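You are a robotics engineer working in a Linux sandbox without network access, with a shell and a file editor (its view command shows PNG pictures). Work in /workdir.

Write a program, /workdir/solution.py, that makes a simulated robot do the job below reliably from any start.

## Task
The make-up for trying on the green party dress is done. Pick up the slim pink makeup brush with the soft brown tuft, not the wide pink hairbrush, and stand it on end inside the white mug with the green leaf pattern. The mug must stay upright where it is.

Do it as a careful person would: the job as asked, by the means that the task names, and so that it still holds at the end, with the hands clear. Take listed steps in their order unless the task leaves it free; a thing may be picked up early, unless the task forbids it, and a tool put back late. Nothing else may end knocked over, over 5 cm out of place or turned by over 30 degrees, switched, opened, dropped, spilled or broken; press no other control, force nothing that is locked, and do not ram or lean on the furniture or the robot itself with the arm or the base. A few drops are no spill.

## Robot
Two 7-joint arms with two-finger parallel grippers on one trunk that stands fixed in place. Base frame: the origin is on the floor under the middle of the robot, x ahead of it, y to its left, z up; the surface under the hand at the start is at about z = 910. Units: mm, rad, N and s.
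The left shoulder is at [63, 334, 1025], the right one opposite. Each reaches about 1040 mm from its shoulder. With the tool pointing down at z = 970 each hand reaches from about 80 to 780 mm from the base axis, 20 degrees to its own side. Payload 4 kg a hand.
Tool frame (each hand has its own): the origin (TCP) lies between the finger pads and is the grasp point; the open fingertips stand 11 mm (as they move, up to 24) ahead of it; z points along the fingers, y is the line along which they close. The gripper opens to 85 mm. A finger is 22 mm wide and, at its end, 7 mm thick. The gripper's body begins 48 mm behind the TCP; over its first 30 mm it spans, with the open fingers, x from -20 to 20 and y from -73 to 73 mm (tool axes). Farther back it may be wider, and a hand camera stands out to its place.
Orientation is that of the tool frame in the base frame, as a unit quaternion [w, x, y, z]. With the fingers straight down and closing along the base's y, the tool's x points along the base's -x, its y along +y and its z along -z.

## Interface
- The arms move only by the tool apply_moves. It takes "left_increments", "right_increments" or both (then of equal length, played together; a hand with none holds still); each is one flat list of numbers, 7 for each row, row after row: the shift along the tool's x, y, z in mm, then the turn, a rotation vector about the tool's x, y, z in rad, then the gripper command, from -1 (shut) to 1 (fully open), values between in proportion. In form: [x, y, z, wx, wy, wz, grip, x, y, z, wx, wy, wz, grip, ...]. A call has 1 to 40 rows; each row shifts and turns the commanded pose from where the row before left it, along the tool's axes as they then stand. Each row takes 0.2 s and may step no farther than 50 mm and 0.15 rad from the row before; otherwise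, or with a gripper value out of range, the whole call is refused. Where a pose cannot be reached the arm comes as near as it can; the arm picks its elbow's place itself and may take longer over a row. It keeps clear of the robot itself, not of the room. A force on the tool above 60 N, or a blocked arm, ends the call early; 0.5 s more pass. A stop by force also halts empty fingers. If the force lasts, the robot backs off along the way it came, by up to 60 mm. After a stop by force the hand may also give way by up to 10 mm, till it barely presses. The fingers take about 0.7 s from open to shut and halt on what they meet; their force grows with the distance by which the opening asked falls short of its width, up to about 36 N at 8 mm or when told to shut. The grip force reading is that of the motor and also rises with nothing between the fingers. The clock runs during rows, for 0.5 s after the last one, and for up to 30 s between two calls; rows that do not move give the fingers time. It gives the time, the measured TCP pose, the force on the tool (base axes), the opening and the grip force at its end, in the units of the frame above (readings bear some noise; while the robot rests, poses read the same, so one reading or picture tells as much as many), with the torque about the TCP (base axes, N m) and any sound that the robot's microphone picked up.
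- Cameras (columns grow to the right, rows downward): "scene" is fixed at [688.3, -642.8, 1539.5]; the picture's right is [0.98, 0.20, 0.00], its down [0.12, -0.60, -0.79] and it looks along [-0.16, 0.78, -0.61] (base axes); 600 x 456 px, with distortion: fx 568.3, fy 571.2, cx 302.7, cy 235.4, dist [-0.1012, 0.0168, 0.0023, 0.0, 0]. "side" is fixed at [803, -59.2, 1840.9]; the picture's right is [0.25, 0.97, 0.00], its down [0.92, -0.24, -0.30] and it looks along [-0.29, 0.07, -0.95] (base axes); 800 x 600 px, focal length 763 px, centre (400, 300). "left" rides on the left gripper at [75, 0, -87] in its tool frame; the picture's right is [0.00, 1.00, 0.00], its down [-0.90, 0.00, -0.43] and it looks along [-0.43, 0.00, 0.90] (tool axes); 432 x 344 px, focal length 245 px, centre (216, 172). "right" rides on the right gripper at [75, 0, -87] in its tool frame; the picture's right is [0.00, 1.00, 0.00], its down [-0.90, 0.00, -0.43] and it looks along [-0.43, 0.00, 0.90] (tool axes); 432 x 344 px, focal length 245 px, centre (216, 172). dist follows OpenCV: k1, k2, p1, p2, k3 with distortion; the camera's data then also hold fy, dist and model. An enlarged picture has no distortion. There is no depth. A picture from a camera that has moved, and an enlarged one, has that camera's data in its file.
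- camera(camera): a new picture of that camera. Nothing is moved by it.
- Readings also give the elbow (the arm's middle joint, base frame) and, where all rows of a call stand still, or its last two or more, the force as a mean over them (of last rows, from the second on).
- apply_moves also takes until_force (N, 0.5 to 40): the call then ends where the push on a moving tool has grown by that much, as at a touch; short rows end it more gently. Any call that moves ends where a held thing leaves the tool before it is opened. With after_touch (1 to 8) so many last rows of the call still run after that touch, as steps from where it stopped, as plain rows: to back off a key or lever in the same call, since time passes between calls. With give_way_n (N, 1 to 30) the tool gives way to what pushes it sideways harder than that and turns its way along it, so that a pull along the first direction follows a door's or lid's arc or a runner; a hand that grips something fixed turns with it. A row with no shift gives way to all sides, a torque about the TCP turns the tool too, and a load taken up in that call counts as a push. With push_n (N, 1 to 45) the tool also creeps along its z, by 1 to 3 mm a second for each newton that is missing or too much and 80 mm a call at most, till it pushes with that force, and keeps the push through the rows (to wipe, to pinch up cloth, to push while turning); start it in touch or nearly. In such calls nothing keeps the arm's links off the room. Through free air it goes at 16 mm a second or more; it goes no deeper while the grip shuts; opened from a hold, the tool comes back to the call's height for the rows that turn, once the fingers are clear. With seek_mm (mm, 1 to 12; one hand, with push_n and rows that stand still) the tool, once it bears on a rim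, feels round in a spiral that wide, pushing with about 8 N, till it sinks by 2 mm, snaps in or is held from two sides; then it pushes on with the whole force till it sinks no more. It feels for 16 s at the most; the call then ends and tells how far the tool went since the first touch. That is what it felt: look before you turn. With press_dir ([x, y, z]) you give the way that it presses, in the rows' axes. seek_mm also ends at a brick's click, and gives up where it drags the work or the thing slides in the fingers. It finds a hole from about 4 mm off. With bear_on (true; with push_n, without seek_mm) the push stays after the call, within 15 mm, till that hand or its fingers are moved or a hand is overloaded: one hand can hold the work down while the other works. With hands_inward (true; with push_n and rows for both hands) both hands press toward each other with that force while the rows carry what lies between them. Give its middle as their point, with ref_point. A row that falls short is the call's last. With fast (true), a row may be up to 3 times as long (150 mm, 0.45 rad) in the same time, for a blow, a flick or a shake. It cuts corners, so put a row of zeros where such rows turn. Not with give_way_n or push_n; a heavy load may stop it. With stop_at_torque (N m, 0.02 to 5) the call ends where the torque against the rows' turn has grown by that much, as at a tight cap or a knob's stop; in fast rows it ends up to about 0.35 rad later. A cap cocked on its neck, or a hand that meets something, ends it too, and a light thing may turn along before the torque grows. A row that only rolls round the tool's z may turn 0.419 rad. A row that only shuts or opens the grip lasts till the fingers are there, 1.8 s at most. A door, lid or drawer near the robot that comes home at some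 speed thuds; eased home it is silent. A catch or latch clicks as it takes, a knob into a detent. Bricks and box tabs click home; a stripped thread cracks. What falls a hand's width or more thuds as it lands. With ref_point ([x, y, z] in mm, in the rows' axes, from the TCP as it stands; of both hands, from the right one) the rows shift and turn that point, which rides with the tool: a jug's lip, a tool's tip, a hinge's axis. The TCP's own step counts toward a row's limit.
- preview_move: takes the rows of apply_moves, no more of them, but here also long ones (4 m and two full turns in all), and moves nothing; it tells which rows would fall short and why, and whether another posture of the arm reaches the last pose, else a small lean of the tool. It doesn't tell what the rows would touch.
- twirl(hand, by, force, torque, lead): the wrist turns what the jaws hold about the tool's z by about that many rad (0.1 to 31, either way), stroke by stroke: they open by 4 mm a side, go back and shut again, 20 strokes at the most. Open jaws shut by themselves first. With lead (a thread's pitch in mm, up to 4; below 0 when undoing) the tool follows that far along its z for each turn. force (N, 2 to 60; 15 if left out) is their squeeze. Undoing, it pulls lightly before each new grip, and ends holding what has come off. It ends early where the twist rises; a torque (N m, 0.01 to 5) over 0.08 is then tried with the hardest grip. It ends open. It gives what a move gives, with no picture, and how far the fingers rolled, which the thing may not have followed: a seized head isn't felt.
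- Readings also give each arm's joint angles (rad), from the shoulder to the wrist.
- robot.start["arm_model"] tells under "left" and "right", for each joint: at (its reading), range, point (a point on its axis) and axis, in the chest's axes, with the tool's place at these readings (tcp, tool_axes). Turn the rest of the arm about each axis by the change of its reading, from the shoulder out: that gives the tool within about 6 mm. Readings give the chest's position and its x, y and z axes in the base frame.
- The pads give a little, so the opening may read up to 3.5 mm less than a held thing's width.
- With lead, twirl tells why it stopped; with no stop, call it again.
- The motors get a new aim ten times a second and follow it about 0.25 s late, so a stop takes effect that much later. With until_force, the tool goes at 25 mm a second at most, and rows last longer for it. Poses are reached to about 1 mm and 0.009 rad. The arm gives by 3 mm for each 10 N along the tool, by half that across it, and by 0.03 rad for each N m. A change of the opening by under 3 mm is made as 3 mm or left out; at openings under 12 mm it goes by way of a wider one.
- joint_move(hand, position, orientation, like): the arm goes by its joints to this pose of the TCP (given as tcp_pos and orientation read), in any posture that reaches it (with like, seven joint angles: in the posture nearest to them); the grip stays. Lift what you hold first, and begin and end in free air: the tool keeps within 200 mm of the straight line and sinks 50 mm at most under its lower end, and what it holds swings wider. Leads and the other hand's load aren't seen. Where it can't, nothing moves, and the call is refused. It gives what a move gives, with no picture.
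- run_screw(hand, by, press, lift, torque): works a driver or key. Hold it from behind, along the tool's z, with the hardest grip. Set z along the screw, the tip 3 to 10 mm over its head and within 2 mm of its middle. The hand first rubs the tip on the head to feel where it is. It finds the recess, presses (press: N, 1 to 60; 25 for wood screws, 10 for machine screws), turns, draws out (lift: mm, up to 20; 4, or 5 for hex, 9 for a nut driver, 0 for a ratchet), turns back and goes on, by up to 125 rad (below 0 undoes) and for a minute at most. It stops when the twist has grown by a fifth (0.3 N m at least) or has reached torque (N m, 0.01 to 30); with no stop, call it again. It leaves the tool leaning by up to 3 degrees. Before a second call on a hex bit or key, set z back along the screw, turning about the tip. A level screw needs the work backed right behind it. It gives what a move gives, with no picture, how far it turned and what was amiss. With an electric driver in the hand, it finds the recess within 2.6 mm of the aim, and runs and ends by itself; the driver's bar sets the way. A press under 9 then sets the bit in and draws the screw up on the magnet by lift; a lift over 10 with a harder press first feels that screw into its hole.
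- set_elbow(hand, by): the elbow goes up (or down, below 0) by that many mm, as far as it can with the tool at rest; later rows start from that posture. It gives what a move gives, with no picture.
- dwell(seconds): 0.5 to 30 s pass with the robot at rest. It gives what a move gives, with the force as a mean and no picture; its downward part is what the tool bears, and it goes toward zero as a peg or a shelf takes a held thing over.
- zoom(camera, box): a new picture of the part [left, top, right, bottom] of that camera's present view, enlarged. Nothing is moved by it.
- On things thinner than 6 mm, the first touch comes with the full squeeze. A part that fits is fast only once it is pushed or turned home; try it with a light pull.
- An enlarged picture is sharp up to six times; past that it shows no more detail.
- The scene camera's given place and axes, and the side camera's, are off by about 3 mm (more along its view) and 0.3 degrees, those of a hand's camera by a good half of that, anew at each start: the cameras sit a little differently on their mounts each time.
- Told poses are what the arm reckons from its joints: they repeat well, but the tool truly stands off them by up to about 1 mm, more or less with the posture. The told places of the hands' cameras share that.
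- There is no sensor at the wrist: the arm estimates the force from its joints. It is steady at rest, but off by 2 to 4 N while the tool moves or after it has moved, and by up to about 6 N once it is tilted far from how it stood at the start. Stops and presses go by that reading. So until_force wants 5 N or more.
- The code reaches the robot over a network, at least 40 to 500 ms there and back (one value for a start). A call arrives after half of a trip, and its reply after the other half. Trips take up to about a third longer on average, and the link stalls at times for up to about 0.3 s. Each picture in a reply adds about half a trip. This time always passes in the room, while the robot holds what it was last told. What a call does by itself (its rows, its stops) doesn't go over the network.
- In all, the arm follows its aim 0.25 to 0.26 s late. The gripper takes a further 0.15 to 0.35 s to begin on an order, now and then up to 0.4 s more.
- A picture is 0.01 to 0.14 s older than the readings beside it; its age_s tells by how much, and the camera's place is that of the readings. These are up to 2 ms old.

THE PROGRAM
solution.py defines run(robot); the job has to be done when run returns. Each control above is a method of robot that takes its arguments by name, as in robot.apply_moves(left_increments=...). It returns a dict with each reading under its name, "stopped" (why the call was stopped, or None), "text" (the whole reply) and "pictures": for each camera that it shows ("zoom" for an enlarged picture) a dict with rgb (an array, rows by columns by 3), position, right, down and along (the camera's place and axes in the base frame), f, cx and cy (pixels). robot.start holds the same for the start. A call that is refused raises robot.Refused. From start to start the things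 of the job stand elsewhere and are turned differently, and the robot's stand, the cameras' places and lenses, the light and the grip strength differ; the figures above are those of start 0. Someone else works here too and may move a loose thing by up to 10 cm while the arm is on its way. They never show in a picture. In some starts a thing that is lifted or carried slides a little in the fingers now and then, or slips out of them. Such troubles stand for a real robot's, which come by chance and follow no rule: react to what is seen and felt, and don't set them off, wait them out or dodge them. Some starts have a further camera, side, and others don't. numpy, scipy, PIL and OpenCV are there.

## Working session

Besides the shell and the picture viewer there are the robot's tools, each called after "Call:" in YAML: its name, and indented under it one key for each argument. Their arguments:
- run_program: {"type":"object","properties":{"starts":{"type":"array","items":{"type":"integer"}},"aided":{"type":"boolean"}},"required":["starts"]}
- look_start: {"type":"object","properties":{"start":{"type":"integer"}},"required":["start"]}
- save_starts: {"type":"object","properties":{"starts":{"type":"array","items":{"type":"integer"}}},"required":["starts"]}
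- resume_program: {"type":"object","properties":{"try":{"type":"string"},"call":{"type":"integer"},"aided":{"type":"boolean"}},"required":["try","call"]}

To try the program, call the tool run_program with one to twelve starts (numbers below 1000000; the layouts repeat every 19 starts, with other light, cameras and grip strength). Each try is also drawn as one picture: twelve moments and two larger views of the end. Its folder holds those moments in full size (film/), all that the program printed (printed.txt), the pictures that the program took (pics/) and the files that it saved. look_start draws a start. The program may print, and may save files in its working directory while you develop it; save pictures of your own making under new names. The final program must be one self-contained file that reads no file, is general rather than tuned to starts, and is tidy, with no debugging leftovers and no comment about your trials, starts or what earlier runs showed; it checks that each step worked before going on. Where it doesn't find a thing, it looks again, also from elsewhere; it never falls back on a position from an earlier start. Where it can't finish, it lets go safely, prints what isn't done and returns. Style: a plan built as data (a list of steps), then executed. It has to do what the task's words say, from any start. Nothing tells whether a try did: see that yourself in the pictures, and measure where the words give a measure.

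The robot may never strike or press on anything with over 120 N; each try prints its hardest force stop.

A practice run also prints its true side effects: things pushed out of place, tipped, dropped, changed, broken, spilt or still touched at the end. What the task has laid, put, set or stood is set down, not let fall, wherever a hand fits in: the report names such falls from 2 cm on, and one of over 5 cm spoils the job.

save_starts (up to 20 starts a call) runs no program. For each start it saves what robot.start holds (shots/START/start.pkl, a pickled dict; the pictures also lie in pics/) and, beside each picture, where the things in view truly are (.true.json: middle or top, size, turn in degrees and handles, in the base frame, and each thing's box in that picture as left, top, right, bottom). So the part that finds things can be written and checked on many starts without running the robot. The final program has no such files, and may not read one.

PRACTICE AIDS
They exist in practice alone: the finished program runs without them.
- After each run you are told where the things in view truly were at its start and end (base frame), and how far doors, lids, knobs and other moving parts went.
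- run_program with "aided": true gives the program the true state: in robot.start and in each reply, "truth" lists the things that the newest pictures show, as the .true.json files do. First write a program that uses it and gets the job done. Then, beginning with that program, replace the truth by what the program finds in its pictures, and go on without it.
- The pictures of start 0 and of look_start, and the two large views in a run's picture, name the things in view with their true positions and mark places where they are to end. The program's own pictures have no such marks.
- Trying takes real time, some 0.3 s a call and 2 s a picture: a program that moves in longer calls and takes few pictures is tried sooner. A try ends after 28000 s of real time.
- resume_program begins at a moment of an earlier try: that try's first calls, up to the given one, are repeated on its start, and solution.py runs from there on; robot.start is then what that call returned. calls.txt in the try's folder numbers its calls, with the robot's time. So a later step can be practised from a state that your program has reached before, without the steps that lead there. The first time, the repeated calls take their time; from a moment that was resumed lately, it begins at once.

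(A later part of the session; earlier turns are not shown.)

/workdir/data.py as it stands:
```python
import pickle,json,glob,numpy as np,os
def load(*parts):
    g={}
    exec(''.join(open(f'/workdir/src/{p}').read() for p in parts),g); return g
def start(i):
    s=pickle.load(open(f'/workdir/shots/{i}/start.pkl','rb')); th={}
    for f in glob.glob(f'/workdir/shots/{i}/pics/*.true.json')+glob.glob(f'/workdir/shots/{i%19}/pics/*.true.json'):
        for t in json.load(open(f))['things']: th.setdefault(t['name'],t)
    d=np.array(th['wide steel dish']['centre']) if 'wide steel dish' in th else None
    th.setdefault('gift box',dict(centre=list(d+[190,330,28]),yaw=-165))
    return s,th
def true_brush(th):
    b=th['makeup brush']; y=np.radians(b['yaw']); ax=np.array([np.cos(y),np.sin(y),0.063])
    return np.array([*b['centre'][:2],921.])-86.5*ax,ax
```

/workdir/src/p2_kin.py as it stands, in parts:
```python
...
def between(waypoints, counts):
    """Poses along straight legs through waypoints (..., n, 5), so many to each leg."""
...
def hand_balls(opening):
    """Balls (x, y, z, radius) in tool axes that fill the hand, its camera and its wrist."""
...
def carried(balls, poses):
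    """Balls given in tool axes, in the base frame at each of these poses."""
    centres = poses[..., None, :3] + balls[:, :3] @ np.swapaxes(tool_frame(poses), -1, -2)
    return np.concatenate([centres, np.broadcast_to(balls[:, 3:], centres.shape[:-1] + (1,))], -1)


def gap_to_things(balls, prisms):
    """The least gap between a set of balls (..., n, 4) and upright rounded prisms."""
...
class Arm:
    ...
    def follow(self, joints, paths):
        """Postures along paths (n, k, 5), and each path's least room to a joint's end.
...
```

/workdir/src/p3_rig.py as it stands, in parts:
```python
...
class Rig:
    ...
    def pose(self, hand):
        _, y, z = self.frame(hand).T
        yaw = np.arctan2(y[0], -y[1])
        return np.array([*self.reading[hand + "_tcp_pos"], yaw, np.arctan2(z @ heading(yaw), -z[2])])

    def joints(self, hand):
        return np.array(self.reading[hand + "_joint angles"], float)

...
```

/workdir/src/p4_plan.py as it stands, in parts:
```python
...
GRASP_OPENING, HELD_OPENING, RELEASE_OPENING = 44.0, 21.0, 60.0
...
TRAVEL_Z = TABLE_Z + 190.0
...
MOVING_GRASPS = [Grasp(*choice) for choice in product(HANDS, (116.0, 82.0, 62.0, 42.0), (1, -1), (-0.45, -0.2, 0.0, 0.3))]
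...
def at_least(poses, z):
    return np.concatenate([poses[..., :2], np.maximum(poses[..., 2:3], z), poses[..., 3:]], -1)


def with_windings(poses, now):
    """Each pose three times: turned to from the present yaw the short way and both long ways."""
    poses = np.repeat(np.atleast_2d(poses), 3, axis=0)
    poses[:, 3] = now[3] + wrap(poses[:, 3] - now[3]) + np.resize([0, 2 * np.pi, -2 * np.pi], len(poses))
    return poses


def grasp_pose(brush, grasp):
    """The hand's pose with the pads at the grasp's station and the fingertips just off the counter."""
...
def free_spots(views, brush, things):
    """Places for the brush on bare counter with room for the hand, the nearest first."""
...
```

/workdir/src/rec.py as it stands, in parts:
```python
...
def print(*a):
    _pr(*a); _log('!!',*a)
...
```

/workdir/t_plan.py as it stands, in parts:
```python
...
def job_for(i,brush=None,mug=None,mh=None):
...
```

```bash
cd /workdir && cut -c1-260 runs/007_start18/dev.txt; echo; head -60 runs/007_start1/dev.txt | cut -c1-300
```

```text
== survey
   #2 t=1.8 left n=4 [399.8, 190.0, 1230.6] w=85.2 F=[-1.0, -0.5, -1.2] q=[0.39, -0.07, -0.13, 1.39, 0.16, 1.52, 2.64] stop=None [] [([423.0, 120.0, 926.0], -109.0, 0, [910.0, 941.0])]
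   #4 t=3.7 right n=4 [400.7, -190.8, 1230.0] w=85.2 F=[0.5, -1.2, 1.3] q=[0.51, -0.07, -0.02, 1.4, 0.17, 1.52, 2.63] stop=None [] [([423.0, 120.0, 926.0], -109.0, 0, [910.0, 941.0])]
   -> cpu 0.7 ferrule [416.7  91.8 922.9] yaw -108.2 err along -0.7 side 2.9 true yaw -109.0 mug [298.8 -41.2] err [ 2.8 -1.2] handle 245 others [([738.0, 6.0], 12, 3.0), ([738.0, 6.0], 0, 48.0), ([560.0, -316.0], 0, 150.0)]
== choose
   #9 preview right hand would fall short: row 8 (row 8: the arm would meet the robot's body; short by 30.0 mm and 0.279 rad; no clear posture reaches the last pose from here)
   #10 preview right hand would fall short: row 8 (row 8: the arm would meet the robot's body; short by 16.0 mm and 0.157 rad; no clear posture reaches the last pose from here; it does with the tool turned by [0.105
   #11 preview right hand would fall short: row 7, 8 (row 7: the arm would meet the robot's body; short by 12.0 mm and 0.105 rad; no clear posture reaches the last pose from here)
   #12 preview right hand would fall short: row 7, 8 (row 7: the arm would meet the robot's body; short by 7.0 mm and 0.07 rad; no clear posture reaches the last pose from here; it does with the tool turned by [-0.1
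   #13 preview right hand would fall short: row 8 (row 8: the arm would meet the robot's body; short by 11.0 mm and 0.122 rad; no clear posture reaches the last pose from here; it does with the tool turned by [0.052
   #14 preview right hand would fall short: row 8 (row 8: the arm would meet the robot's body; short by 48.0 mm and 0.524 rad; no clear posture reaches the last pose from here; it does with the tool turned by [-0.08
   #15 preview right hand would fall short: row 8 (row 8: the arm would meet the robot's body; short by 10.0 mm and 0.122 rad; no clear posture reaches the last pose from here; it does with the tool turned by [0.105
   #17 t=14.6 right n=21 [299.4, -208.0, 1110.3] w=85.2 F=[2.1, -2.2, 0.8] q=[-0.3, 0.27, 0.43, 2.25, -0.91, 1.84, 2.72] stop=None [] [([423.0, 120.0, 926.0], -109.0, 0, [910.0, 941.0])]
   -> cpu 1.5 Grasp(hand='left', station=116.0, side=-1, slant=0.33) shift=False costs 0.24 1.36 lift 1060 stage [ 2.96770e+02 -4.37900e+01  1.17374e+03 -2.24000e+00  1.03000e+00]
== approach
   #19 t=16.9 left n=3 [399.9, 190.0, 1230.4] w=44.9 F=[-0.9, -0.7, 1.8] q=[0.39, -0.07, -0.13, 1.4, 0.16, 1.51, 2.64] stop=None [] [([423.0, 120.0, 926.0], -109.0, 0, [910.0, 941.0])]
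   #20 t=20.1 left n=12 [414.7, 86.9, 1098.6] w=44.9 F=[0.0, 2.2, 2.0] q=[0.56, 0.32, -0.15, 1.32, 0.14, 1.56, 1.18] stop=None [] [([423.0, 120.0, 926.0], -109.0, 0, [910.0, 941.0])]
   -> cpu 0.1 ferrule [414.7  91.  922.9] yaw -109.6 err along 0.7 side 1.9 true yaw -109.0
== take
   #26 t=24.1 left n=6 [413.6, 84.0, 972.6] w=44.9 F=[0.4, 0.3, 1.4] q=[0.72, 0.46, -0.14, 1.57, 0.36, 1.29, 0.94] stop=None [] [([423.0, 120.0, 926.0], -109.0, 0, [910.0, 941.0])]
   #29 t=25.9 left n=1 [413.5, 85.6, 973.0] w=44.9 F=[0.6, 0.5, 0.9] q=[0.72, 0.46, -0.14, 1.57, 0.36, 1.31, 0.93] stop=None [] [([423.0, 120.0, 926.0], -109.0, 0, [910.0, 941.0])]
   #30 t=28.0 left n=7 [414.0, 85.6, 938.7] w=44.9 F=[0.3, -1.6, 0.3] q=[0.72, 0.5, -0.13, 1.62, 0.38, 1.22, 0.89] stop=None [] [([423.0, 120.0, 926.0], -109.0, 0, [910.0, 941.0])]
   #32 t=30.4 left n=3 [413.8, 84.8, 939.4] w=21.6 F=[-0.7, 0.0, 3.4] q=[0.72, 0.5, -0.14, 1.62, 0.37, 1.22, 0.89] stop=None [] [([426.0, 119.0, 926.0], -109.0, 8, [908.0, 944.0])]
   -> cpu 0.1 ferrule [415.6  90.7 922.9] yaw -109.1 err along 0.7 side -0.6 true yaw -109.0 held [-106.6   -0.    62.1] 67.0 tip [452.6 199.2 914.5]
== lift
   #33 t=31.8 left n=3 [413.7, 85.3, 974.1] w=21.6 F=[1.1, -1.3, -0.5] q=[0.71, 0.46, -0.14, 1.56, 0.36, 1.31, 0.93] stop=None [] [([425.0, 119.0, 961.0], -109.0, 8, [943.0, 978.0])]
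   -> cpu 0.0
== carry
   #36 t=37.0 left n=18 [294.6, -46.7, 1173.0] w=21.6 F=[0.5, -1.5, -0.4] q=[0.17, 0.34, -0.33, 1.53, -0.89, 1.56, 1.9] stop=None [] [([291.0, -52.0, 1136.0], -128.0, 78, [1048.0, 1224.0])]
   -> cpu 0.1
== aim
   #39 t=38.7 left n=1 [293.1, -51.2, 1163.0] w=21.6 F=[2.2, -0.4, -0.2] q=[0.18, 0.35, -0.33, 1.55, -0.88, 1.52, 1.91] stop=None [] [([290.0, -56.0, 1126.0], -130.0, 77, [1038.0, 1214.0])]
   -> cpu 0.1 mug [299.5 -43.5] err [ 3.5 -3.5] held [-113.9   -0.    62.7] 65.8 tip [ 298.1  -46.3 1033.2]
== lower
   #42 t=44.5 left n=11 [292.7, -51.1, 1060.0] w=21.6 F=[1.5, -1.2, 0.7] q=[0.2, 0.46, -0.3, 1.75, -0.89, 1.34, 2.14] stop=None [] [([289.0, -56.0, 1023.0], -128.0, 77, [935.0, 1111.0])]
   #43 t=48.0 left n=12 [293.6, -50.8, 1040.2] w=21.6 F=[1.2, -1.2, 2.1] q=[0.2, 0.49, -0.31, 1.78, -0.89, 1.3, 2.2] stop=stopped in row 12 (left hand): the force on the tool changed by as much as was asked; the commanded pose now lies on the row's line, as fa
   #44 t=49.0 left n=1 [293.4, -50.5, 1041.3] w=21.6 F=[1.2, -1.3, 1.2] q=[0.2, 0.49, -0.31, 1.78, -0.89, 1.3, 2.19] stop=None [] [([290.0, -56.0, 1004.0], -129.0, 77, [916.0, 1093.0])]
   -> cpu 0.0 held [-113.9   -0.    62.7] 65.8 tip [297.3 -45.5 911.4]
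== release
   #45 t=51.0 left n=3 [293.4, -50.5, 1041.3] w=60.5 F=[1.2, -1.7, 1.6] q=[0.2, 0.49, -0.31, 1.78, -0.89, 1.3, 2.19] stop=None [] [([292.0, -47.0, 1000.0], -116.0, 65, [913.0, 1086.0])]
   #46 t=53.3 left n=8 [351.6, 23.6, 1098.8] w=60.5 F=[-0.3, -4.1, -1.1] q=[0.04, 0.47, -0.26, 1.58, -0.8, 1.59, 2.13] stop=None [] [([292.0, -47.0, 1000.0], -116.0, 65, [913.0, 1086.0])]
   -> cpu 0.0
== check
   -> cpu 0.0
!! Done: the makeup brush stands in the leaf mug.

== survey
   #2 t=2.1 left n=5 [398.9, 190.3, 1230.1] w=85.1 F=[0.3, -2.5, 1.7] q=[0.1, -0.08, -0.38, 1.4, 0.13, 1.5, 2.67] stop=None [] [([349.0, 40.0, 926.0], 168.0, 0, [910.0, 941.0])]
   #4 t=3.8 right n=4 [399.6, -189.4, 1230.8] w=85.1 F=[-1.0, -0.6, 1.6] q=[0.73, -0.08, 0.17, 1.4, 0.2, 1.52, 2.6] stop=None [] [([349.0, 40.0, 926.0], 168.0, 0, [910.0, 941.0])]
   -> cpu 0.8 ferrule [323.4  46.  922.9] yaw 167.6 err along -3.1 side -0.3 true yaw 168.0 mug [ 405.9 -119.9] err [ 1.9 -0.9] handle 30 others [([742.0, 6.0], 15, 3.0), ([742.0, 6.0], 0, 48.0), ([556.0, -320.0], 0, 150.0)]
== choose
   #10 t=9.9 right n=7 [229.5, -222.4, 1242.2] w=85.1 F=[-1.9, 1.0, -0.6] q=[0.97, -0.73, -0.02, 1.85, 0.29, 1.37, 2.71] stop=None [] [([349.0, 40.0, 926.0], 168.0, 0, [910.0, 941.0])]
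   -> cpu 2.0 Grasp(hand='left', station=116.0, side=-1, slant=0.33) shift=False costs 0.32 1.83 lift 1060 stage [ 4.05800e+02 -1.23250e+02  1.17374e+03 -1.61000e+00  1.03000e+00]
== approach
   #12 t=12.0 left n=3 [399.0, 190.2, 1230.1] w=44.1 F=[0.5, -0.7, 1.0] q=[0.1, -0.08, -0.38, 1.4, 0.13, 1.5, 2.67] stop=None [] [([349.0, 40.0, 926.0], 168.0, 0, [910.0, 941.0])]
   #13 t=14.8 left n=7 [319.3, 48.2, 1100.2] w=44.1 F=[-1.4, 0.6, 0.4] q=[0.35, 0.15, -0.61, 1.55, 0.16, 1.4, 2.38] stop=None [] [([349.0, 40.0, 926.0], 168.0, 0, [910.0, 941.0])]
   -> cpu 0.1 ferrule [320.1  44.7 922.9] yaw 167.1 err along -0.2 side 1.9 true yaw 168.0
== take
   #19 t=21.2 left n=27 [314.4, 46.5, 1063.4] w=44.1 F=[0.3, -0.6, 0.9] q=[0.09, 1.21, -2.3, 1.65, 1.07, 2.05, 3.06] stop=None ['left hand out of reach, approached as far as the arm can: row 16 (row 16: joint 6, 7 at its end (1 is at the shoulder); short by 2.0 mm and 0.122 rad)'] [([349.0, 40.0, 92
   -> cpu 0.0 ferrule [320.1  44.7 922.9] yaw 167.1 err along -0.2 side 1.9 true yaw 168.0
!! take: the hand didn't get down to the brush
== survey
   #20 t=22.5 left n=3 [314.5, 46.6, 1063.4] w=44.1 F=[0.3, -0.7, 0.9] q=[0.09, 1.21, -2.3, 1.65, 1.07, 2.05, 3.06] stop=None [] [([349.0, 40.0, 926.0], 168.0, 0, [910.0, 941.0])]
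   #21 t=23.4 left n=2 [313.3, 46.6, 1072.6] w=44.1 F=[-1.4, 0.7, 2.0] q=[0.09, 1.19, -2.31, 1.63, 1.06, 2.05, 3.06] stop=None ['left hand out of reach, approached as far as the arm can: row 1 (row 1: joint 6, 7 at its end (1 is at the shoulder); short by 21.0 mm and 0.0 rad)'] [([349.0, 40.0, 926.0
   #22 t=25.3 left n=3 [313.3, 46.6, 1072.9] w=85.1 F=[-1.4, 0.7, 1.9] q=[0.09, 1.19, -2.31, 1.63, 1.06, 2.05, 3.06] stop=None [] [([349.0, 40.0, 926.0], 168.0, 0, [910.0, 941.0])]
   #26 t=28.2 right n=7 [400.3, -189.8, 1229.6] w=85.1 F=[-3.5, 0.4, 0.5] q=[0.82, -0.08, 0.26, 1.4, 0.2, 1.52, 2.6] stop=None [] [([349.0, 40.0, 926.0], 168.0, 0, [910.0, 941.0])]
   #27 t=29.2 left n=3 [312.2, 47.1, 1078.2] w=85.1 F=[-0.2, -1.4, 0.6] q=[0.09, 1.18, -2.31, 1.62, 1.05, 2.06, 3.06] stop=None ['left hand out of reach, approached as far as the arm can: row 1 (row 1: joint 6, 7 at its end (1 is at the shoulder); short by 30.0 mm and 0.0 rad)'] [([349.0, 40.0, 926.
   -> cpu 0.7 ferrule [323.1  45.9 922.9] yaw 167.6 err along -2.8 side -0.2 true yaw 168.0 mug [ 406.2 -119.8] err [ 2.2 -0.8] handle 30 others [([742.0, 6.0], 15, 3.0), ([742.0, 6.0], 0, 48.0), ([556.0, -320.0], 0, 150.0)]
== choose
   #34 t=41.9 right n=7 [228.9, -221.1, 1243.4] w=85.1 F=[-2.4, 1.8, 1.6] q=[0.99, -0.72, -0.03, 1.84, 0.3, 1.39, 2.7] stop=None [] [([349.0, 40.0, 926.0], 168.0, 0, [910.0, 941.0])]
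   -> cpu 2.2 Grasp(hand='left', station=116.0, side=-1, slant=0.15) shift=False costs 0.19 1.87 lift 1010 stage [ 406.1  -123.27 1170.35    4.67    1.21]
== approach
   #36 t=44.0 left n=3 [400.0, 189.8, 1230.2] w=44.5 F=[0.0, -1.3, 1.6] q=[0.44, -0.08, -0.08, 1.4, 0.17, 1.51, 2.64] stop=None [] [([349.0, 40.0, 926.0], 168.0, 0, [910.0, 941.0])]
   #37 t=46.3 left n=7 [320.9, 46.3, 1099.8] w=44.5 F=[-0.6, -1.0, 2.3] q=[0.62, 0.16, -0.27, 1.52, 0.07, 1.44, 2.46] stop=None [] [([349.0, 40.0, 926.0], 168.0, 0, [910.0, 941.0])]
   -> cpu 0.1 ferrule [319.7  44.5 922.9] yaw 167.4 err along 0.2 side 2.0 true yaw 168.0
== take
   #43 t=50.0 left n=6 [317.3, 45.1, 971.0] w=44.5 F=[0.0, -0.4, 1.0] q=[0.66, 0.2, -0.29, 1.92, 0.19, 0.93, 2.32] stop=None [] [([388.0, 85.0, 923.0], 136.0, 69, [899.0, 947.0])]
   -> cpu 0.0 ferrule [319.7  44.5 922.9] yaw 167.4 err along -4.1 side 61.3 true yaw 136.0
!! take: the brush isn't where it was
== survey
   #46 t=51.9 left n=3 [317.4, 45.0, 971.3] w=44.5 F=[0.1, -0.4, 1.0] q=[0.66, 0.2, -0.29, 1.92, 0.19, 0.93, 2.32] stop=None [] [([388.0, 85.0, 923.0], 136.0, 72, [899.0, 946.0])]
   #47 t=53.2 left n=2 [317.4, 45.3, 1031.2] w=44.5 F=[1.5, -2.4, 0.6] q=[0.64, 0.14, -0.3, 1.78, 0.16, 1.13, 2.36] stop=None [] [([388.0, 85.0, 923.0], 136.0, 72, [899.0, 946.0])]
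   #48 t=55.1 left n=3 [317.3, 45.3, 1031.0] w=84.7 F=[1.5, -2.4, 0.6] q=[0.64, 0.14, -0.3, 1.78, 0.16, 1.13, 2.36] stop=None [] [([388.0, 85.0, 923.0], 136.0, 72, [899.0, 946.0])]
   #52 t=58.9 left n=8 [399.7, 189.5, 1229.4] w=84.7 F=[-0.2, -0.7, 2.3] q=[0.42, -0.08, -0.1, 1.41, 0.16, 1.5, 2.64] stop=None [] [([388.0, 85.0, 923.0], 136.0, 72, [899.0, 946.0])]
   #54 t=61.3 right n=7 [399.9, -190.0, 1230.2] w=85.1 F=[-1.1, -0.1, 0.2] q=[0.82, -0.09, 0.25, 1.41, 0.21, 1.52, 2.59] stop=None [] [([388.0, 85.0, 923.0], 136.0, 72, [899.0, 946.0])]
   -> cpu 0.6 ferrule [371.1 106.2 922.9] yaw 140.3 err along -2.5 side -5.7 true yaw 136.0 mug [ 406.2 -119.3] err [ 2.2 -0.3] handle 30 others [([742.0, 6.0], 15, 3.0), ([742.0, 6.0], 0, 48.0), ([556.0, -320.0], 0, 150.0)]
== choose
   #60 t=67.3 right n=7 [228.6, -221.9, 1243.4] w=85.1 F=[0.4, 0.9, 0.4] q=[0.98, -0.73, -0.02, 1.84, 0.29, 1.39, 2.71] stop=None [] [([388.0, 85.0, 923.0], 136.0, 72, [899.0, 946.0])]
   -> cpu 2.0 Grasp(hand='left', station=116.0, side=1, slant=0.33) shift=False costs 0.59 2.21 lift 1010 stage [ 4.06790e+02 -1.22600e+02  1.17374e+03  8.03000e+00 -1.03000e+00]
== approach
   #62 t=69.4 left n=3 [399.3, 189.1, 1229.9] w=44.8 F=[-0.9, -2.5, 0.1] q=[0.42, -0.08, -0.1, 1.41, 0.16, 1.5, 2.64] stop=None [] [([388.0, 85.0, 923.0], 136.0, 72, [899.0, 946.0])]
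   #63 t=74.5 left n=22 [366.6, 110.2, 1099.7] w=44.8 F=[0.3, -0.4, 1.7] q=[0.62, 0.08, 0.01, 1.6, -0.0, 1.36, 0.08] stop=None [] [([388.0, 85.0, 923.0], 136.0, 72, [899.0, 946.0])]
   -> cpu 0.1 ferrule [372.4 107.3 922.9] yaw 139.8 err along -2.7 side -7.1 true yaw 136.0
== take
   #67 t=81.5 left n=27 [367.3, 111.6, 1033.5] w=44.8 F=[-0.3, 2.9, 0.3] q=[0.87, 0.35, 0.36, 1.51, -0.1, 1.52, -3.01] stop=None [] [([388.0, 85.0, 923.0], 136.0, 72, [899.0, 946.0])]
   #68 t=85.0 left n=26 [367.1, 111.9, 1012.6] w=44.8 F=[-2.3, -0.2, 1.9] q=[1.29, 1.0, 1.91, 1.67, -0.94, 2.05, -3.06] stop=None ['left hand out of reach, approached as far as the arm can: row 10 (row 10: joint 6, 7 at its end (1 is at the shoulder); short by 1.0 mm and 0.07 rad)'] [([388.0, 85.0, 
   -> cpu 0.0 ferrule [372.4 107.3 922.9] yaw 139.8 err along -2.7 side -7.1 true yaw 136.0
!! take: the hand didn't get down to the brush
== survey
   #69 t=86.3 left n=3 [366.9, 111.4, 1012.0] w=44.8 F=[-1.5, -1.0, 1.4] q=[1.29, 1.0, 1.91, 1.68, -0.94, 2.05, -3.06] stop=None [] [([388.0, 85.0, 923.0], 136.0, 72, [899.0, 946.0])]
   #70 t=87.2 left n=2 [366.9, 112.9, 1016.3] w=44.8 F=[-1.7, 0.2, -0.2] q=[1.29, 1.0, 1.92, 1.67, -0.93, 2.05, -3.06] stop=None ['left hand out of reach, approached as far as the arm can: row 1 (row 1: joint 6, 7 at its end (1 is at the shoulder); short by 26.0 mm and 0.0 rad)'] [([388.0, 85.0, 923
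   #71 t=89.0 left n=3 [366.9, 112.8, 1016.4] w=84.7 F=[-1.7, 0.3, -0.2] q=[1.29, 1.0, 1.92, 1.67, -0.93, 2.05, -3.06] stop=None [] [([388.0, 85.0, 923.0], 136.0, 72, [899.0, 946.0])]
   #75 t=92.0 right n=7 [400.7, -190.9, 1231.2] w=85.1 F=[-1.9, 0.2, -0.3] q=[0.83, -0.08, 0.26, 1.4, 0.21, 1.52, 2.6] stop=None [] [([388.0, 85.0, 923.0], 136.0, 72, [899.0, 946.0])]
   #76 t=92.9 left n=5 [366.2, 113.4, 1020.2] w=84.7 F=[-1.0, -0.6, -0.9] q=[1.29, 0.99, 1.92, 1.66, -0.92, 2.06, -3.06] stop=None ['left hand out of reach, approached as far as the arm can: row 1 (row 1: joint 6, 7 at its end (1 is at the shoulder); short by 29.0 mm and 0.0 rad)'] [([388.0, 85.0, 9
   -> cpu 0.6 ferrule [371.1 106.1 922.9] yaw 140.3 err along -2.5 side -5.7 true yaw 136.0 mug [ 405.9 -120.2] err [ 1.9 -1.2] handle 30 others [([742.0, 6.0], 15, 3.0), ([742.0, 6.0], 0, 48.0), ([556.0, -320.0], 0, 150.0)]
== choose
```

View /workdir/runs/007_start18/film.png

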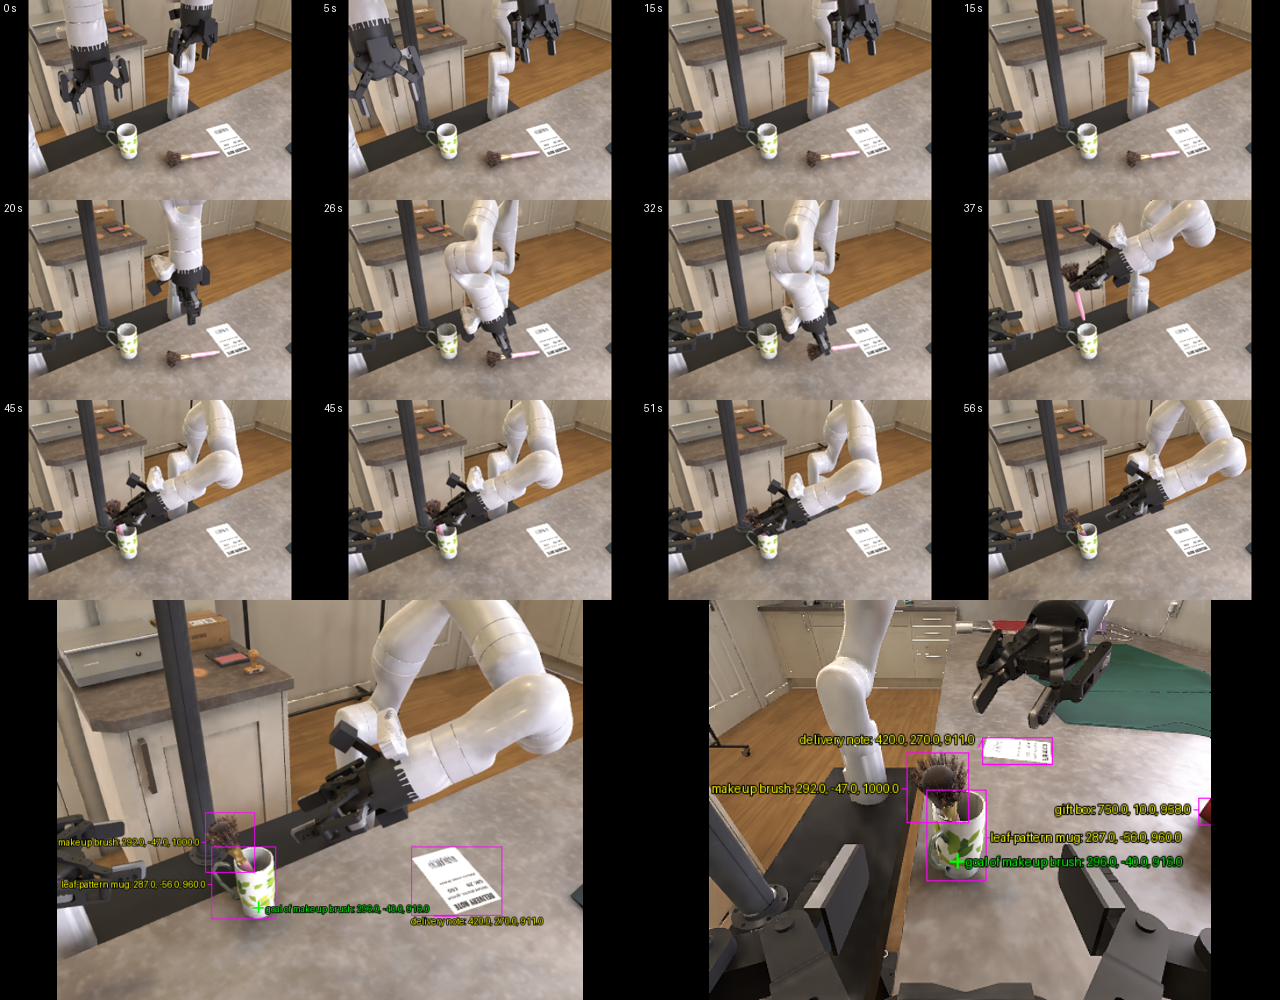

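```bash
cd /workdir && tail -n +61 runs/007_start1/dev.txt | cut -c1-280 | grep -v preview | tail -52; grep -A12 "== aim" runs/007_start4/dev.txt | cut -c1-260
```

```text
   #112 t=173.3 right n=10 [370.7, 106.5, 1101.8] w=44.1 F=[-0.1, 1.8, -1.0] q=[1.05, 0.55, 0.22, 0.94, -0.12, 1.66, 1.58] stop=None [] [([388.0, 85.0, 923.0], 136.0, 72, [899.0, 946.0])]
   -> cpu 0.1 ferrule [366.9 108.4 922.9] yaw 139.6 err along 2.1 side -4.0 true yaw 136.0
== take
   #118 t=177.4 right n=6 [366.3, 107.9, 968.0] w=44.1 F=[-0.5, 0.6, 0.8] q=[1.08, 0.6, 0.22, 1.29, -0.13, 1.28, 1.57] stop=None [] [([388.0, 85.0, 923.0], 136.0, 72, [899.0, 946.0])]
   #121 t=178.9 right n=1 [367.4, 108.8, 970.6] w=44.1 F=[-1.8, -0.5, -0.4] q=[1.08, 0.6, 0.22, 1.28, -0.13, 1.27, 1.57] stop=None [] [([388.0, 85.0, 923.0], 136.0, 72, [899.0, 946.0])]
   #122 t=181.1 right n=7 [367.8, 109.8, 936.4] w=44.1 F=[-1.9, -0.5, 0.5] q=[1.07, 0.63, 0.21, 1.34, -0.13, 1.18, 1.57] stop=None [] [([388.0, 85.0, 923.0], 136.0, 72, [899.0, 946.0])]
   #124 t=183.3 right n=3 [367.7, 109.8, 936.9] w=21.7 F=[-1.9, -0.5, 0.6] q=[1.08, 0.62, 0.21, 1.34, -0.13, 1.18, 1.57] stop=None [] [([389.0, 86.0, 923.0], 136.0, 69, [899.0, 947.0])]
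   -> cpu 0.1 ferrule [367.6 109.2 922.9] yaw 138.8 err along 2.1 side -3.3 true yaw 136.0 held [-116.    -0.    21.2] 86.2 tip [455.2  33.8 915.5]
== lift
   #125 t=184.9 right n=3 [367.9, 109.6, 972.4] w=0.0 F=[-2.2, -0.8, -1.1] q=[1.09, 0.6, 0.23, 1.28, -0.14, 1.28, 1.57] stop=stopped in row 3 (right hand): the held thing left the tool; the commanded pose is now the measured one [] [([373.0, 88.0, 918.0], 140.0, 130, [886.0, 950.
   -> cpu 0.0
!! lift: the brush left the fingers
== survey
   #126 t=186.9 right n=3 [368.0, 109.6, 972.4] w=44.8 F=[-2.5, -1.0, -1.2] q=[1.09, 0.6, 0.23, 1.28, -0.14, 1.28, 1.57] stop=None [] [([373.0, 88.0, 918.0], 139.0, 126, [887.0, 949.0])]
   #127 t=188.0 right n=2 [367.1, 109.6, 1033.0] w=44.8 F=[-0.6, -0.5, -2.1] q=[1.08, 0.56, 0.22, 1.14, -0.12, 1.45, 1.55] stop=None [] [([373.0, 88.0, 918.0], 139.0, 126, [887.0, 949.0])]
   #128 t=189.9 right n=3 [367.1, 109.5, 1032.7] w=84.7 F=[-1.2, -0.7, -1.3] q=[1.08, 0.56, 0.22, 1.14, -0.12, 1.45, 1.56] stop=None [] [([373.0, 88.0, 918.0], 139.0, 126, [887.0, 949.0])]
   #132 t=194.3 right n=11 [400.2, -189.4, 1229.8] w=84.7 F=[-1.2, 1.2, -1.0] q=[0.83, -0.08, 0.26, 1.41, 0.21, 1.52, 2.59] stop=None [] [([373.0, 88.0, 918.0], 139.0, 126, [887.0, 949.0])]
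   #134 t=200.9 left n=28 [400.9, 190.8, 1230.1] w=84.7 F=[-1.1, -0.7, 0.2] q=[0.53, -0.08, -0.0, 1.4, 0.17, 1.51, 2.63] stop=None [] [([373.0, 88.0, 918.0], 139.0, 126, [887.0, 949.0])]
   -> cpu 0.6 ferrule [356.1 108.5 922.9] yaw 142.6 err along -3.2 side -6.2 true yaw 139.0 mug [ 406.5 -119.4] err [ 2.5 -0.4] handle 30 others [([746.0, 6.0], 15, 3.0), ([746.0, 6.0], 0, 48.0), ([556.0, -320.0], 0, 150.0)]
== choose
   #142 t=207.8 right n=7 [230.2, -221.2, 1243.2] w=84.7 F=[-1.7, 2.1, 1.0] q=[1.05, -0.72, -0.02, 1.84, 0.34, 1.4, 2.65] stop=None [] [([373.0, 88.0, 918.0], 139.0, 126, [887.0, 949.0])]
   -> cpu 2.1 Grasp(hand='left', station=116.0, side=1, slant=0.33) shift=False costs 0.71 2.22 lift 1010 stage [ 4.07190e+02 -1.22660e+02  1.17374e+03  1.79000e+00 -1.03000e+00]
== approach
   #144 t=209.8 left n=3 [400.4, 190.5, 1230.3] w=44.8 F=[-0.4, -0.8, 1.1] q=[0.53, -0.08, -0.0, 1.4, 0.17, 1.51, 2.62] stop=None [] [([373.0, 88.0, 918.0], 139.0, 126, [887.0, 949.0])]
   #145 t=215.1 left n=23 [351.7, 112.2, 1099.4] w=44.8 F=[-0.6, -0.1, -0.1] q=[0.65, 0.05, 0.01, 1.64, -0.0, 1.35, 0.02] stop=None [] [([373.0, 88.0, 918.0], 139.0, 126, [887.0, 949.0])]
   -> cpu 0.1 ferrule [357.4 109.7 922.9] yaw 142.4 err along -3.3 side -7.9 true yaw 139.0
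== take
   #149 t=217.9 left n=6 [352.2, 113.3, 972.3] w=44.8 F=[-0.4, -1.9, 1.5] q=[0.62, 0.02, -0.01, 2.17, -0.01, 0.63, 0.03] stop=None [] [([373.0, 88.0, 918.0], 139.0, 126, [887.0, 949.0])]
   #152 t=219.4 left n=1 [352.7, 111.9, 972.5] w=44.8 F=[-0.9, -0.4, 1.6] q=[0.63, 0.02, -0.01, 2.16, 0.0, 0.63, 0.01] stop=None [] [([373.0, 88.0, 918.0], 139.0, 126, [887.0, 949.0])]
   #153 t=221.5 left n=7 [352.2, 112.1, 938.7] w=44.8 F=[-0.4, -0.7, 1.0] q=[0.62, 0.08, -0.01, 2.24, -0.03, 0.49, 0.05] stop=None [] [([373.0, 88.0, 918.0], 139.0, 126, [887.0, 949.0])]
   #155 t=223.7 left n=3 [352.3, 112.1, 939.0] w=20.3 F=[-0.3, -0.7, 1.0] q=[0.62, 0.08, -0.01, 2.24, -0.03, 0.49, 0.05] stop=None [] [([374.0, 90.0, 919.0], 139.0, 122, [888.0, 949.0])]
   -> cpu 0.1 ferrule [356.8 108.9 922.9] yaw 142.7 err along -3.9 side -4.9 true yaw 139.0 held [106.9  -0.   62. ] -67.0 tip [448.4  38.1 915.3]
== lift
   #156 t=225.2 left n=3 [352.0, 112.3, 974.1] w=20.3 F=[2.2, -0.9, -1.4] q=[0.61, 0.01, -0.01, 2.17, -0.02, 0.63, 0.04] stop=None [] [([374.0, 90.0, 954.0], 139.0, 122, [923.0, 984.0])]
   -> cpu 0.0
== carry
   #159 t=232.4 left n=30 [400.5, -126.3, 1171.8] w=19.2 F=[-0.1, -2.7, -2.9] q=[0.69, 0.12, 0.09, 1.81, -1.15, 0.7, -1.65] stop=None [] [([408.0, -139.0, 1140.0], -114.0, 90, [1052.0, 1228.0])]
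   -> cpu 0.1
== aim
   #162 t=234.1 left n=2 [400.2, -121.8, 1153.0] w=19.2 F=[0.2, -3.5, -1.6] q=[0.66, 0.13, 0.08, 1.87, -1.25, 0.7, -1.53] stop=None [] [([407.0, -135.0, 1122.0], -113.0, 90, [1034.0, 1209.0])]
   -> cpu 0.1 mug [ 399.9 -121.9] err [-4.1 -2.9] held [102.   -0.   62.5] -67.4 tip [ 400.  -123.3 1033.4]
== lower
   #165 t=239.6 left n=11 [400.3, -122.4, 1049.6] w=19.2 F=[-1.0, -2.9, -1.0] q=[0.62, 0.28, 0.04, 2.07, -1.7, 0.65, -0.96] stop=None [] [([408.0, -136.0, 1018.0], -116.0, 89, [930.0, 1106.0])]
   #166 t=241.9 left n=8 [399.5, -122.4, 1033.8] w=19.2 F=[0.3, -2.8, -0.9] q=[0.62, 0.32, 0.04, 2.09, -1.76, 0.66, -0.88] stop=None [] [([407.0, -136.0, 1002.0], -112.0, 90, [915.0, 1090.0])]
   -> cpu 0.0 held [102.   -0.   62.5] -67.4 tip [ 399.5 -124.   914.2]
== release
   #167 t=243.8 left n=3 [399.7, -122.4, 1034.0] w=60.4 F=[0.3, -2.8, -0.6] q=[0.62, 0.32, 0.04, 2.09, -1.76, 0.66, -0.89] stop=None [] [([407.0, -133.0, 997.0], -90.0, 99, [909.0, 1085.0])]
   #168 t=246.3 left n=8 [380.1, -29.8, 1091.0] w=60.4 F=[0.0, -2.9, -2.5] q=[0.47, 0.08, 0.12, 2.16, -1.42, 0.83, -1.12] stop=None [] [([407.0, -133.0, 997.0], -90.0, 99, [909.0, 1085.0])]
   -> cpu 0.0
== check
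   -> cpu 0.0
!! Done: the makeup brush stands in the leaf mug.
== aim
   #68 preview right hand would fall short: row 2, 3, 4, 5, 6, 7, 9 (row 2: the arm would meet the robot's body; short by 5.0 mm and 0.14 rad; no clear posture reaches the last pose from here; it does with the tool 
   #69 preview right hand would fall short: row 2, 3 (row 2: the arm would meet the robot's body; short by 48.0 mm and 0.244 rad; no clear posture reaches the last pose from here; it does with the tool turned by [0.
   #71 t=89.7 right n=29 [209.2, -276.5, 1169.5] w=85.1 F=[-2.1, -1.4, 1.6] q=[-0.6, -0.43, 0.98, 2.46, -0.67, 1.84, 2.28] stop=None [] [([384.0, -109.0, 1137.0], -95.0, 78, [1049.0, 1225.0])]
   #74 t=90.9 left n=2 [387.7, -104.1, 1157.8] w=20.8 F=[1.5, -1.4, -0.4] q=[-0.21, 0.38, -0.89, 1.68, -0.86, 0.86, 1.59] stop=None [] [([386.0, -111.0, 1122.0], -92.0, 79, [1034.0, 1210.0])]
   -> cpu 0.2 mug [ 387.7 -104.2] err [-0.3 -3.2] held [-107.8   -0.    64.7] 68.5 tip [ 387.2 -106.2 1032. ]
== lower
   #77 t=95.7 left n=11 [387.9, -103.8, 1055.9] w=20.8 F=[0.1, -0.9, -0.8] q=[-0.2, 0.57, -0.93, 1.87, -0.93, 0.61, 1.87] stop=None [] [([386.0, -110.0, 1020.0], -92.0, 79, [932.0, 1108.0])]
   #78 t=98.7 left n=12 [388.4, -103.6, 1038.7] w=20.8 F=[0.1, -1.6, -0.5] q=[-0.2, 0.61, -0.94, 1.89, -0.94, 0.57, 1.92] stop=stopped in row 12 (left hand): the force on the tool changed by as much as was asked; the commanded pose now lies on the row's line, 
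   #79 t=99.5 left n=1 [388.0, -103.7, 1039.8] w=20.8 F=[-0.4, -1.5, -0.7] q=[-0.21, 0.61, -0.95, 1.9, -0.95, 0.56, 1.93] stop=None [] [([387.0, -110.0, 1004.0], -94.0, 79, [916.0, 1092.0])]
   -> cpu 0.0 held [-107.8   -0.    64.7] 68.5 tip [ 388.5 -106.6  914.1]
== release
   #80 t=101.7 left n=3 [388.2, -103.7, 1039.7] w=60.7 F=[-0.4, -1.6, -0.3] q=[-0.21, 0.61, -0.95, 1.9, -0.95, 0.56, 1.93] stop=None [] [([388.0, -109.0, 1000.0], -96.0, 64, [915.0, 1085.0])]
```

```bash
cd /workdir && cat > t0.py <<'E'
from t_plan import *
j,th=job_for(0)
print(len(free_spots(j.hand_views,j.brush,j.things)))
for grasp in MOVING_GRASPS:
    if grasp.hand=='right': continue
    rig=j.rig; now, joints = rig.pose(grasp.hand), rig.joints(grasp.hand)
    down = with_windings(grasp_pose(j.brush, grasp), now)
    over = at_least(down, TRAVEL_Z) * [1, 1, 1, 1, 0.3]
    raised = np.broadcast_to(at_least(now, TRAVEL_Z), down.shape)
    waypoints = np.stack([np.broadcast_to(now, down.shape), raised, over, down + [0, 0, 33, 0, 0], down], 1)
    paths = between(waypoints, (1, 12, 5, 2))
    gap = gap_to_things(carried(hand_balls(GRASP_OPENING), paths), j.things).min(-1)
    postures, room = rig.arms[grasp.hand].follow(joints, paths)
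    print(tuple(grasp),gap.round(0),room.round(2),postures[0,-1].round(2))
print(rig.arms['left'].low,rig.arms['left'].high); print(rig.arms['left'].points.round(0), rig.arms['left'].tcp)
E
python3 t0.py
```

```text
147
('left', 116.0, 1, -0.45) [17. 17. 17.] [-1. -1. -1.] [ 0.13  0.94 -0.43  0.88  0.37  0.93  3.05]
('left', 116.0, 1, -0.2) [4. 4. 4.] [-1. -1. -1.] [ 0.27  1.33  0.53  0.03 -0.56  1.77  3.05]
('left', 116.0, 1, 0.0) [-6. -6. -6.] [-1. -1. -1.] [-0.01  1.82 -0.22  0.53 -1.99  1.88  1.23]
('left', 116.0, 1, 0.3) [-22. -22. -22.] [-1. -1. -1.] [ 0.28  1.5   0.93  0.29 -0.73  1.85 -2.59]
('left', 116.0, -1, -0.45) [17. 17. 17.] [-1. -1. -1.] [ 0.57  0.97  0.77  0.91 -0.83  1.05  0.51]
('left', 116.0, -1, -0.2) [4. 4. 4.] [-1. -1. -1.] [ 0.34  1.49 -0.17  0.03 -2.97 -2.04 -2.94]
('left', 116.0, -1, 0.0) [-6. -6. -6.] [-1. -1. -1.] [ 0.27  1.32 -0.1   0.03 -3.   -2.04 -2.94]
('left', 116.0, -1, 0.3) [-22. -22. -22.] [-1. -1. -1.] [ 0.13  2.01  2.    0.03 -1.81 -1.94  2.41]
('left', 82.0, 1, -0.45) [39. 39. 39.] [-1. -1. -1.] [ 0.06  0.86 -0.49  1.07  0.43  0.84  3.03]
('left', 82.0, 1, -0.2) [26. 26. 26.] [-1. -1. -1.] [ 0.25  1.06 -0.21  0.49  0.17  1.4   3.05]
('left', 82.0, 1, 0.0) [15. 15. 15.] [-1. -1. -1.] [ 0.2   1.58  0.35  0.03 -0.45  2.04  3.03]
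('left', 82.0, 1, 0.3) [-5. -5. -5.] [-1. -1. -1.] [ 0.15  0.46 -0.46  1.4  -1.69  0.03 -0.46]
('left', 82.0, -1, -0.45) [39. 39. 39.] [-1. -1. -1.] [ 0.47  0.82  0.43  1.1  -0.52  0.86  0.44]
('left', 82.0, -1, -0.2) [26. 26. 26.] [-1. -1. -1.] [ 0.46  1.09  0.81  0.52 -0.76  1.48  0.32]
('left', 82.0, -1, 0.0) [8. 8. 8.] [-1. -1. -1.] [ 0.38  1.73 -0.12  0.03 -2.96 -2.04 -2.9 ]
('left', 82.0, -1, 0.3) [-4. -4. -4.] [-1. -1. -1.] [ 0.32  1.41 -0.03  0.03 -3.05 -2.04 -2.98]
('left', 62.0, 1, -0.45) [52. 52. 52.] [-1. -1. -1.] [ 0.02  0.82 -0.53  1.17  0.47  0.8   2.99]
('left', 62.0, 1, -0.2) [38. 38. 38.] [-1. -1. -1.] [ 0.17  1.   -0.42  0.67  0.35  1.32  3.05]
('left', 62.0, 1, 0.0) [28. 28. 28.] [-1. -1. -1.] [ 0.28  1.46  0.17  0.03 -0.17  2.04  3.05]
('left', 62.0, 1, 0.3) [6. 6. 6.] [-1. -1. -1.] [-0.12  1.7  -0.25  0.66 -1.9   1.87  0.38]
('left', 62.0, -1, -0.45) [52. 52. 52.] [-1. -1. -1.] [ 0.43  0.76  0.31  1.2  -0.41  0.79  0.4 ]
('left', 62.0, -1, -0.2) [38. 38. 38.] [-1. -1. -1.] [ 0.46  0.99  0.59  0.7  -0.55  1.36  0.33]
('left', 62.0, -1, 0.0) [19. 19. 19.] [-1. -1. -1.] [ 0.26  1.27  1.19  0.03 -1.23  1.88  0.03]
('left', 62.0, -1, 0.3) [-2. -2. -2.] [-1. -1. -1.] [ 0.2   1.52 -0.2   0.39 -2.83 -2.04 -2.82]
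('left', 42.0, 1, -0.45) [66. 66. 66.] [-1. -1. -1.] [-0.03  0.78 -0.58  1.26  0.52  0.77  2.94]
('left', 42.0, 1, -0.2) [51. 51. 51.] [-1. -1. -1.] [ 0.11  0.95 -0.53  0.81  0.44  1.26  3.05]
('left', 42.0, 1, 0.0) [40. 40. 40.] [-1. -1. -1.] [ 0.3   1.29  0.05  0.03 -0.04  1.91  3.05]
('left', 42.0, 1, 0.3) [18. 18. 18.] [-1. -1. -1.] [-0.01  1.83  0.52  0.03 -0.82  2.04  2.56]
('left', 42.0, -1, -0.45) [66. 66. 66.] [-1. -1. -1.] [ 0.39  0.71  0.24  1.29 -0.34  0.74  0.38]
('left', 42.0, -1, -0.2) [50. 50. 50.] [-1. -1. -1.] [ 0.43  0.91  0.42  0.84 -0.39  1.26  0.3 ]
('left', 42.0, -1, 0.0) [31. 31. 31.] [-1. -1. -1.] [ 0.3   1.25  0.79  0.03 -0.79  1.89  0.11]
('left', 42.0, -1, 0.3) [9. 9. 9.] [-1. -1. -1.] [-0.12  1.59 -0.07  0.75 -1.89  1.87 -2.33]
[-3.05433 -2.19911 -3.05433  0.03491 -3.05433 -2.04204 -3.05433] [3.05433 2.19911 3.05433 2.53073 3.05433 2.04204 3.05433]
[[  60.  330.  896.]
 [  63.  334. 1025.]
 [  89.  325. 1234.]
 [ 107.  305. 1442.]
 [ 272.  178. 1459.]
 [ 357.  116. 1467.]
 [ 358.  116. 1300.]] [ 357.64632  115.35704 1157.5    ]
```

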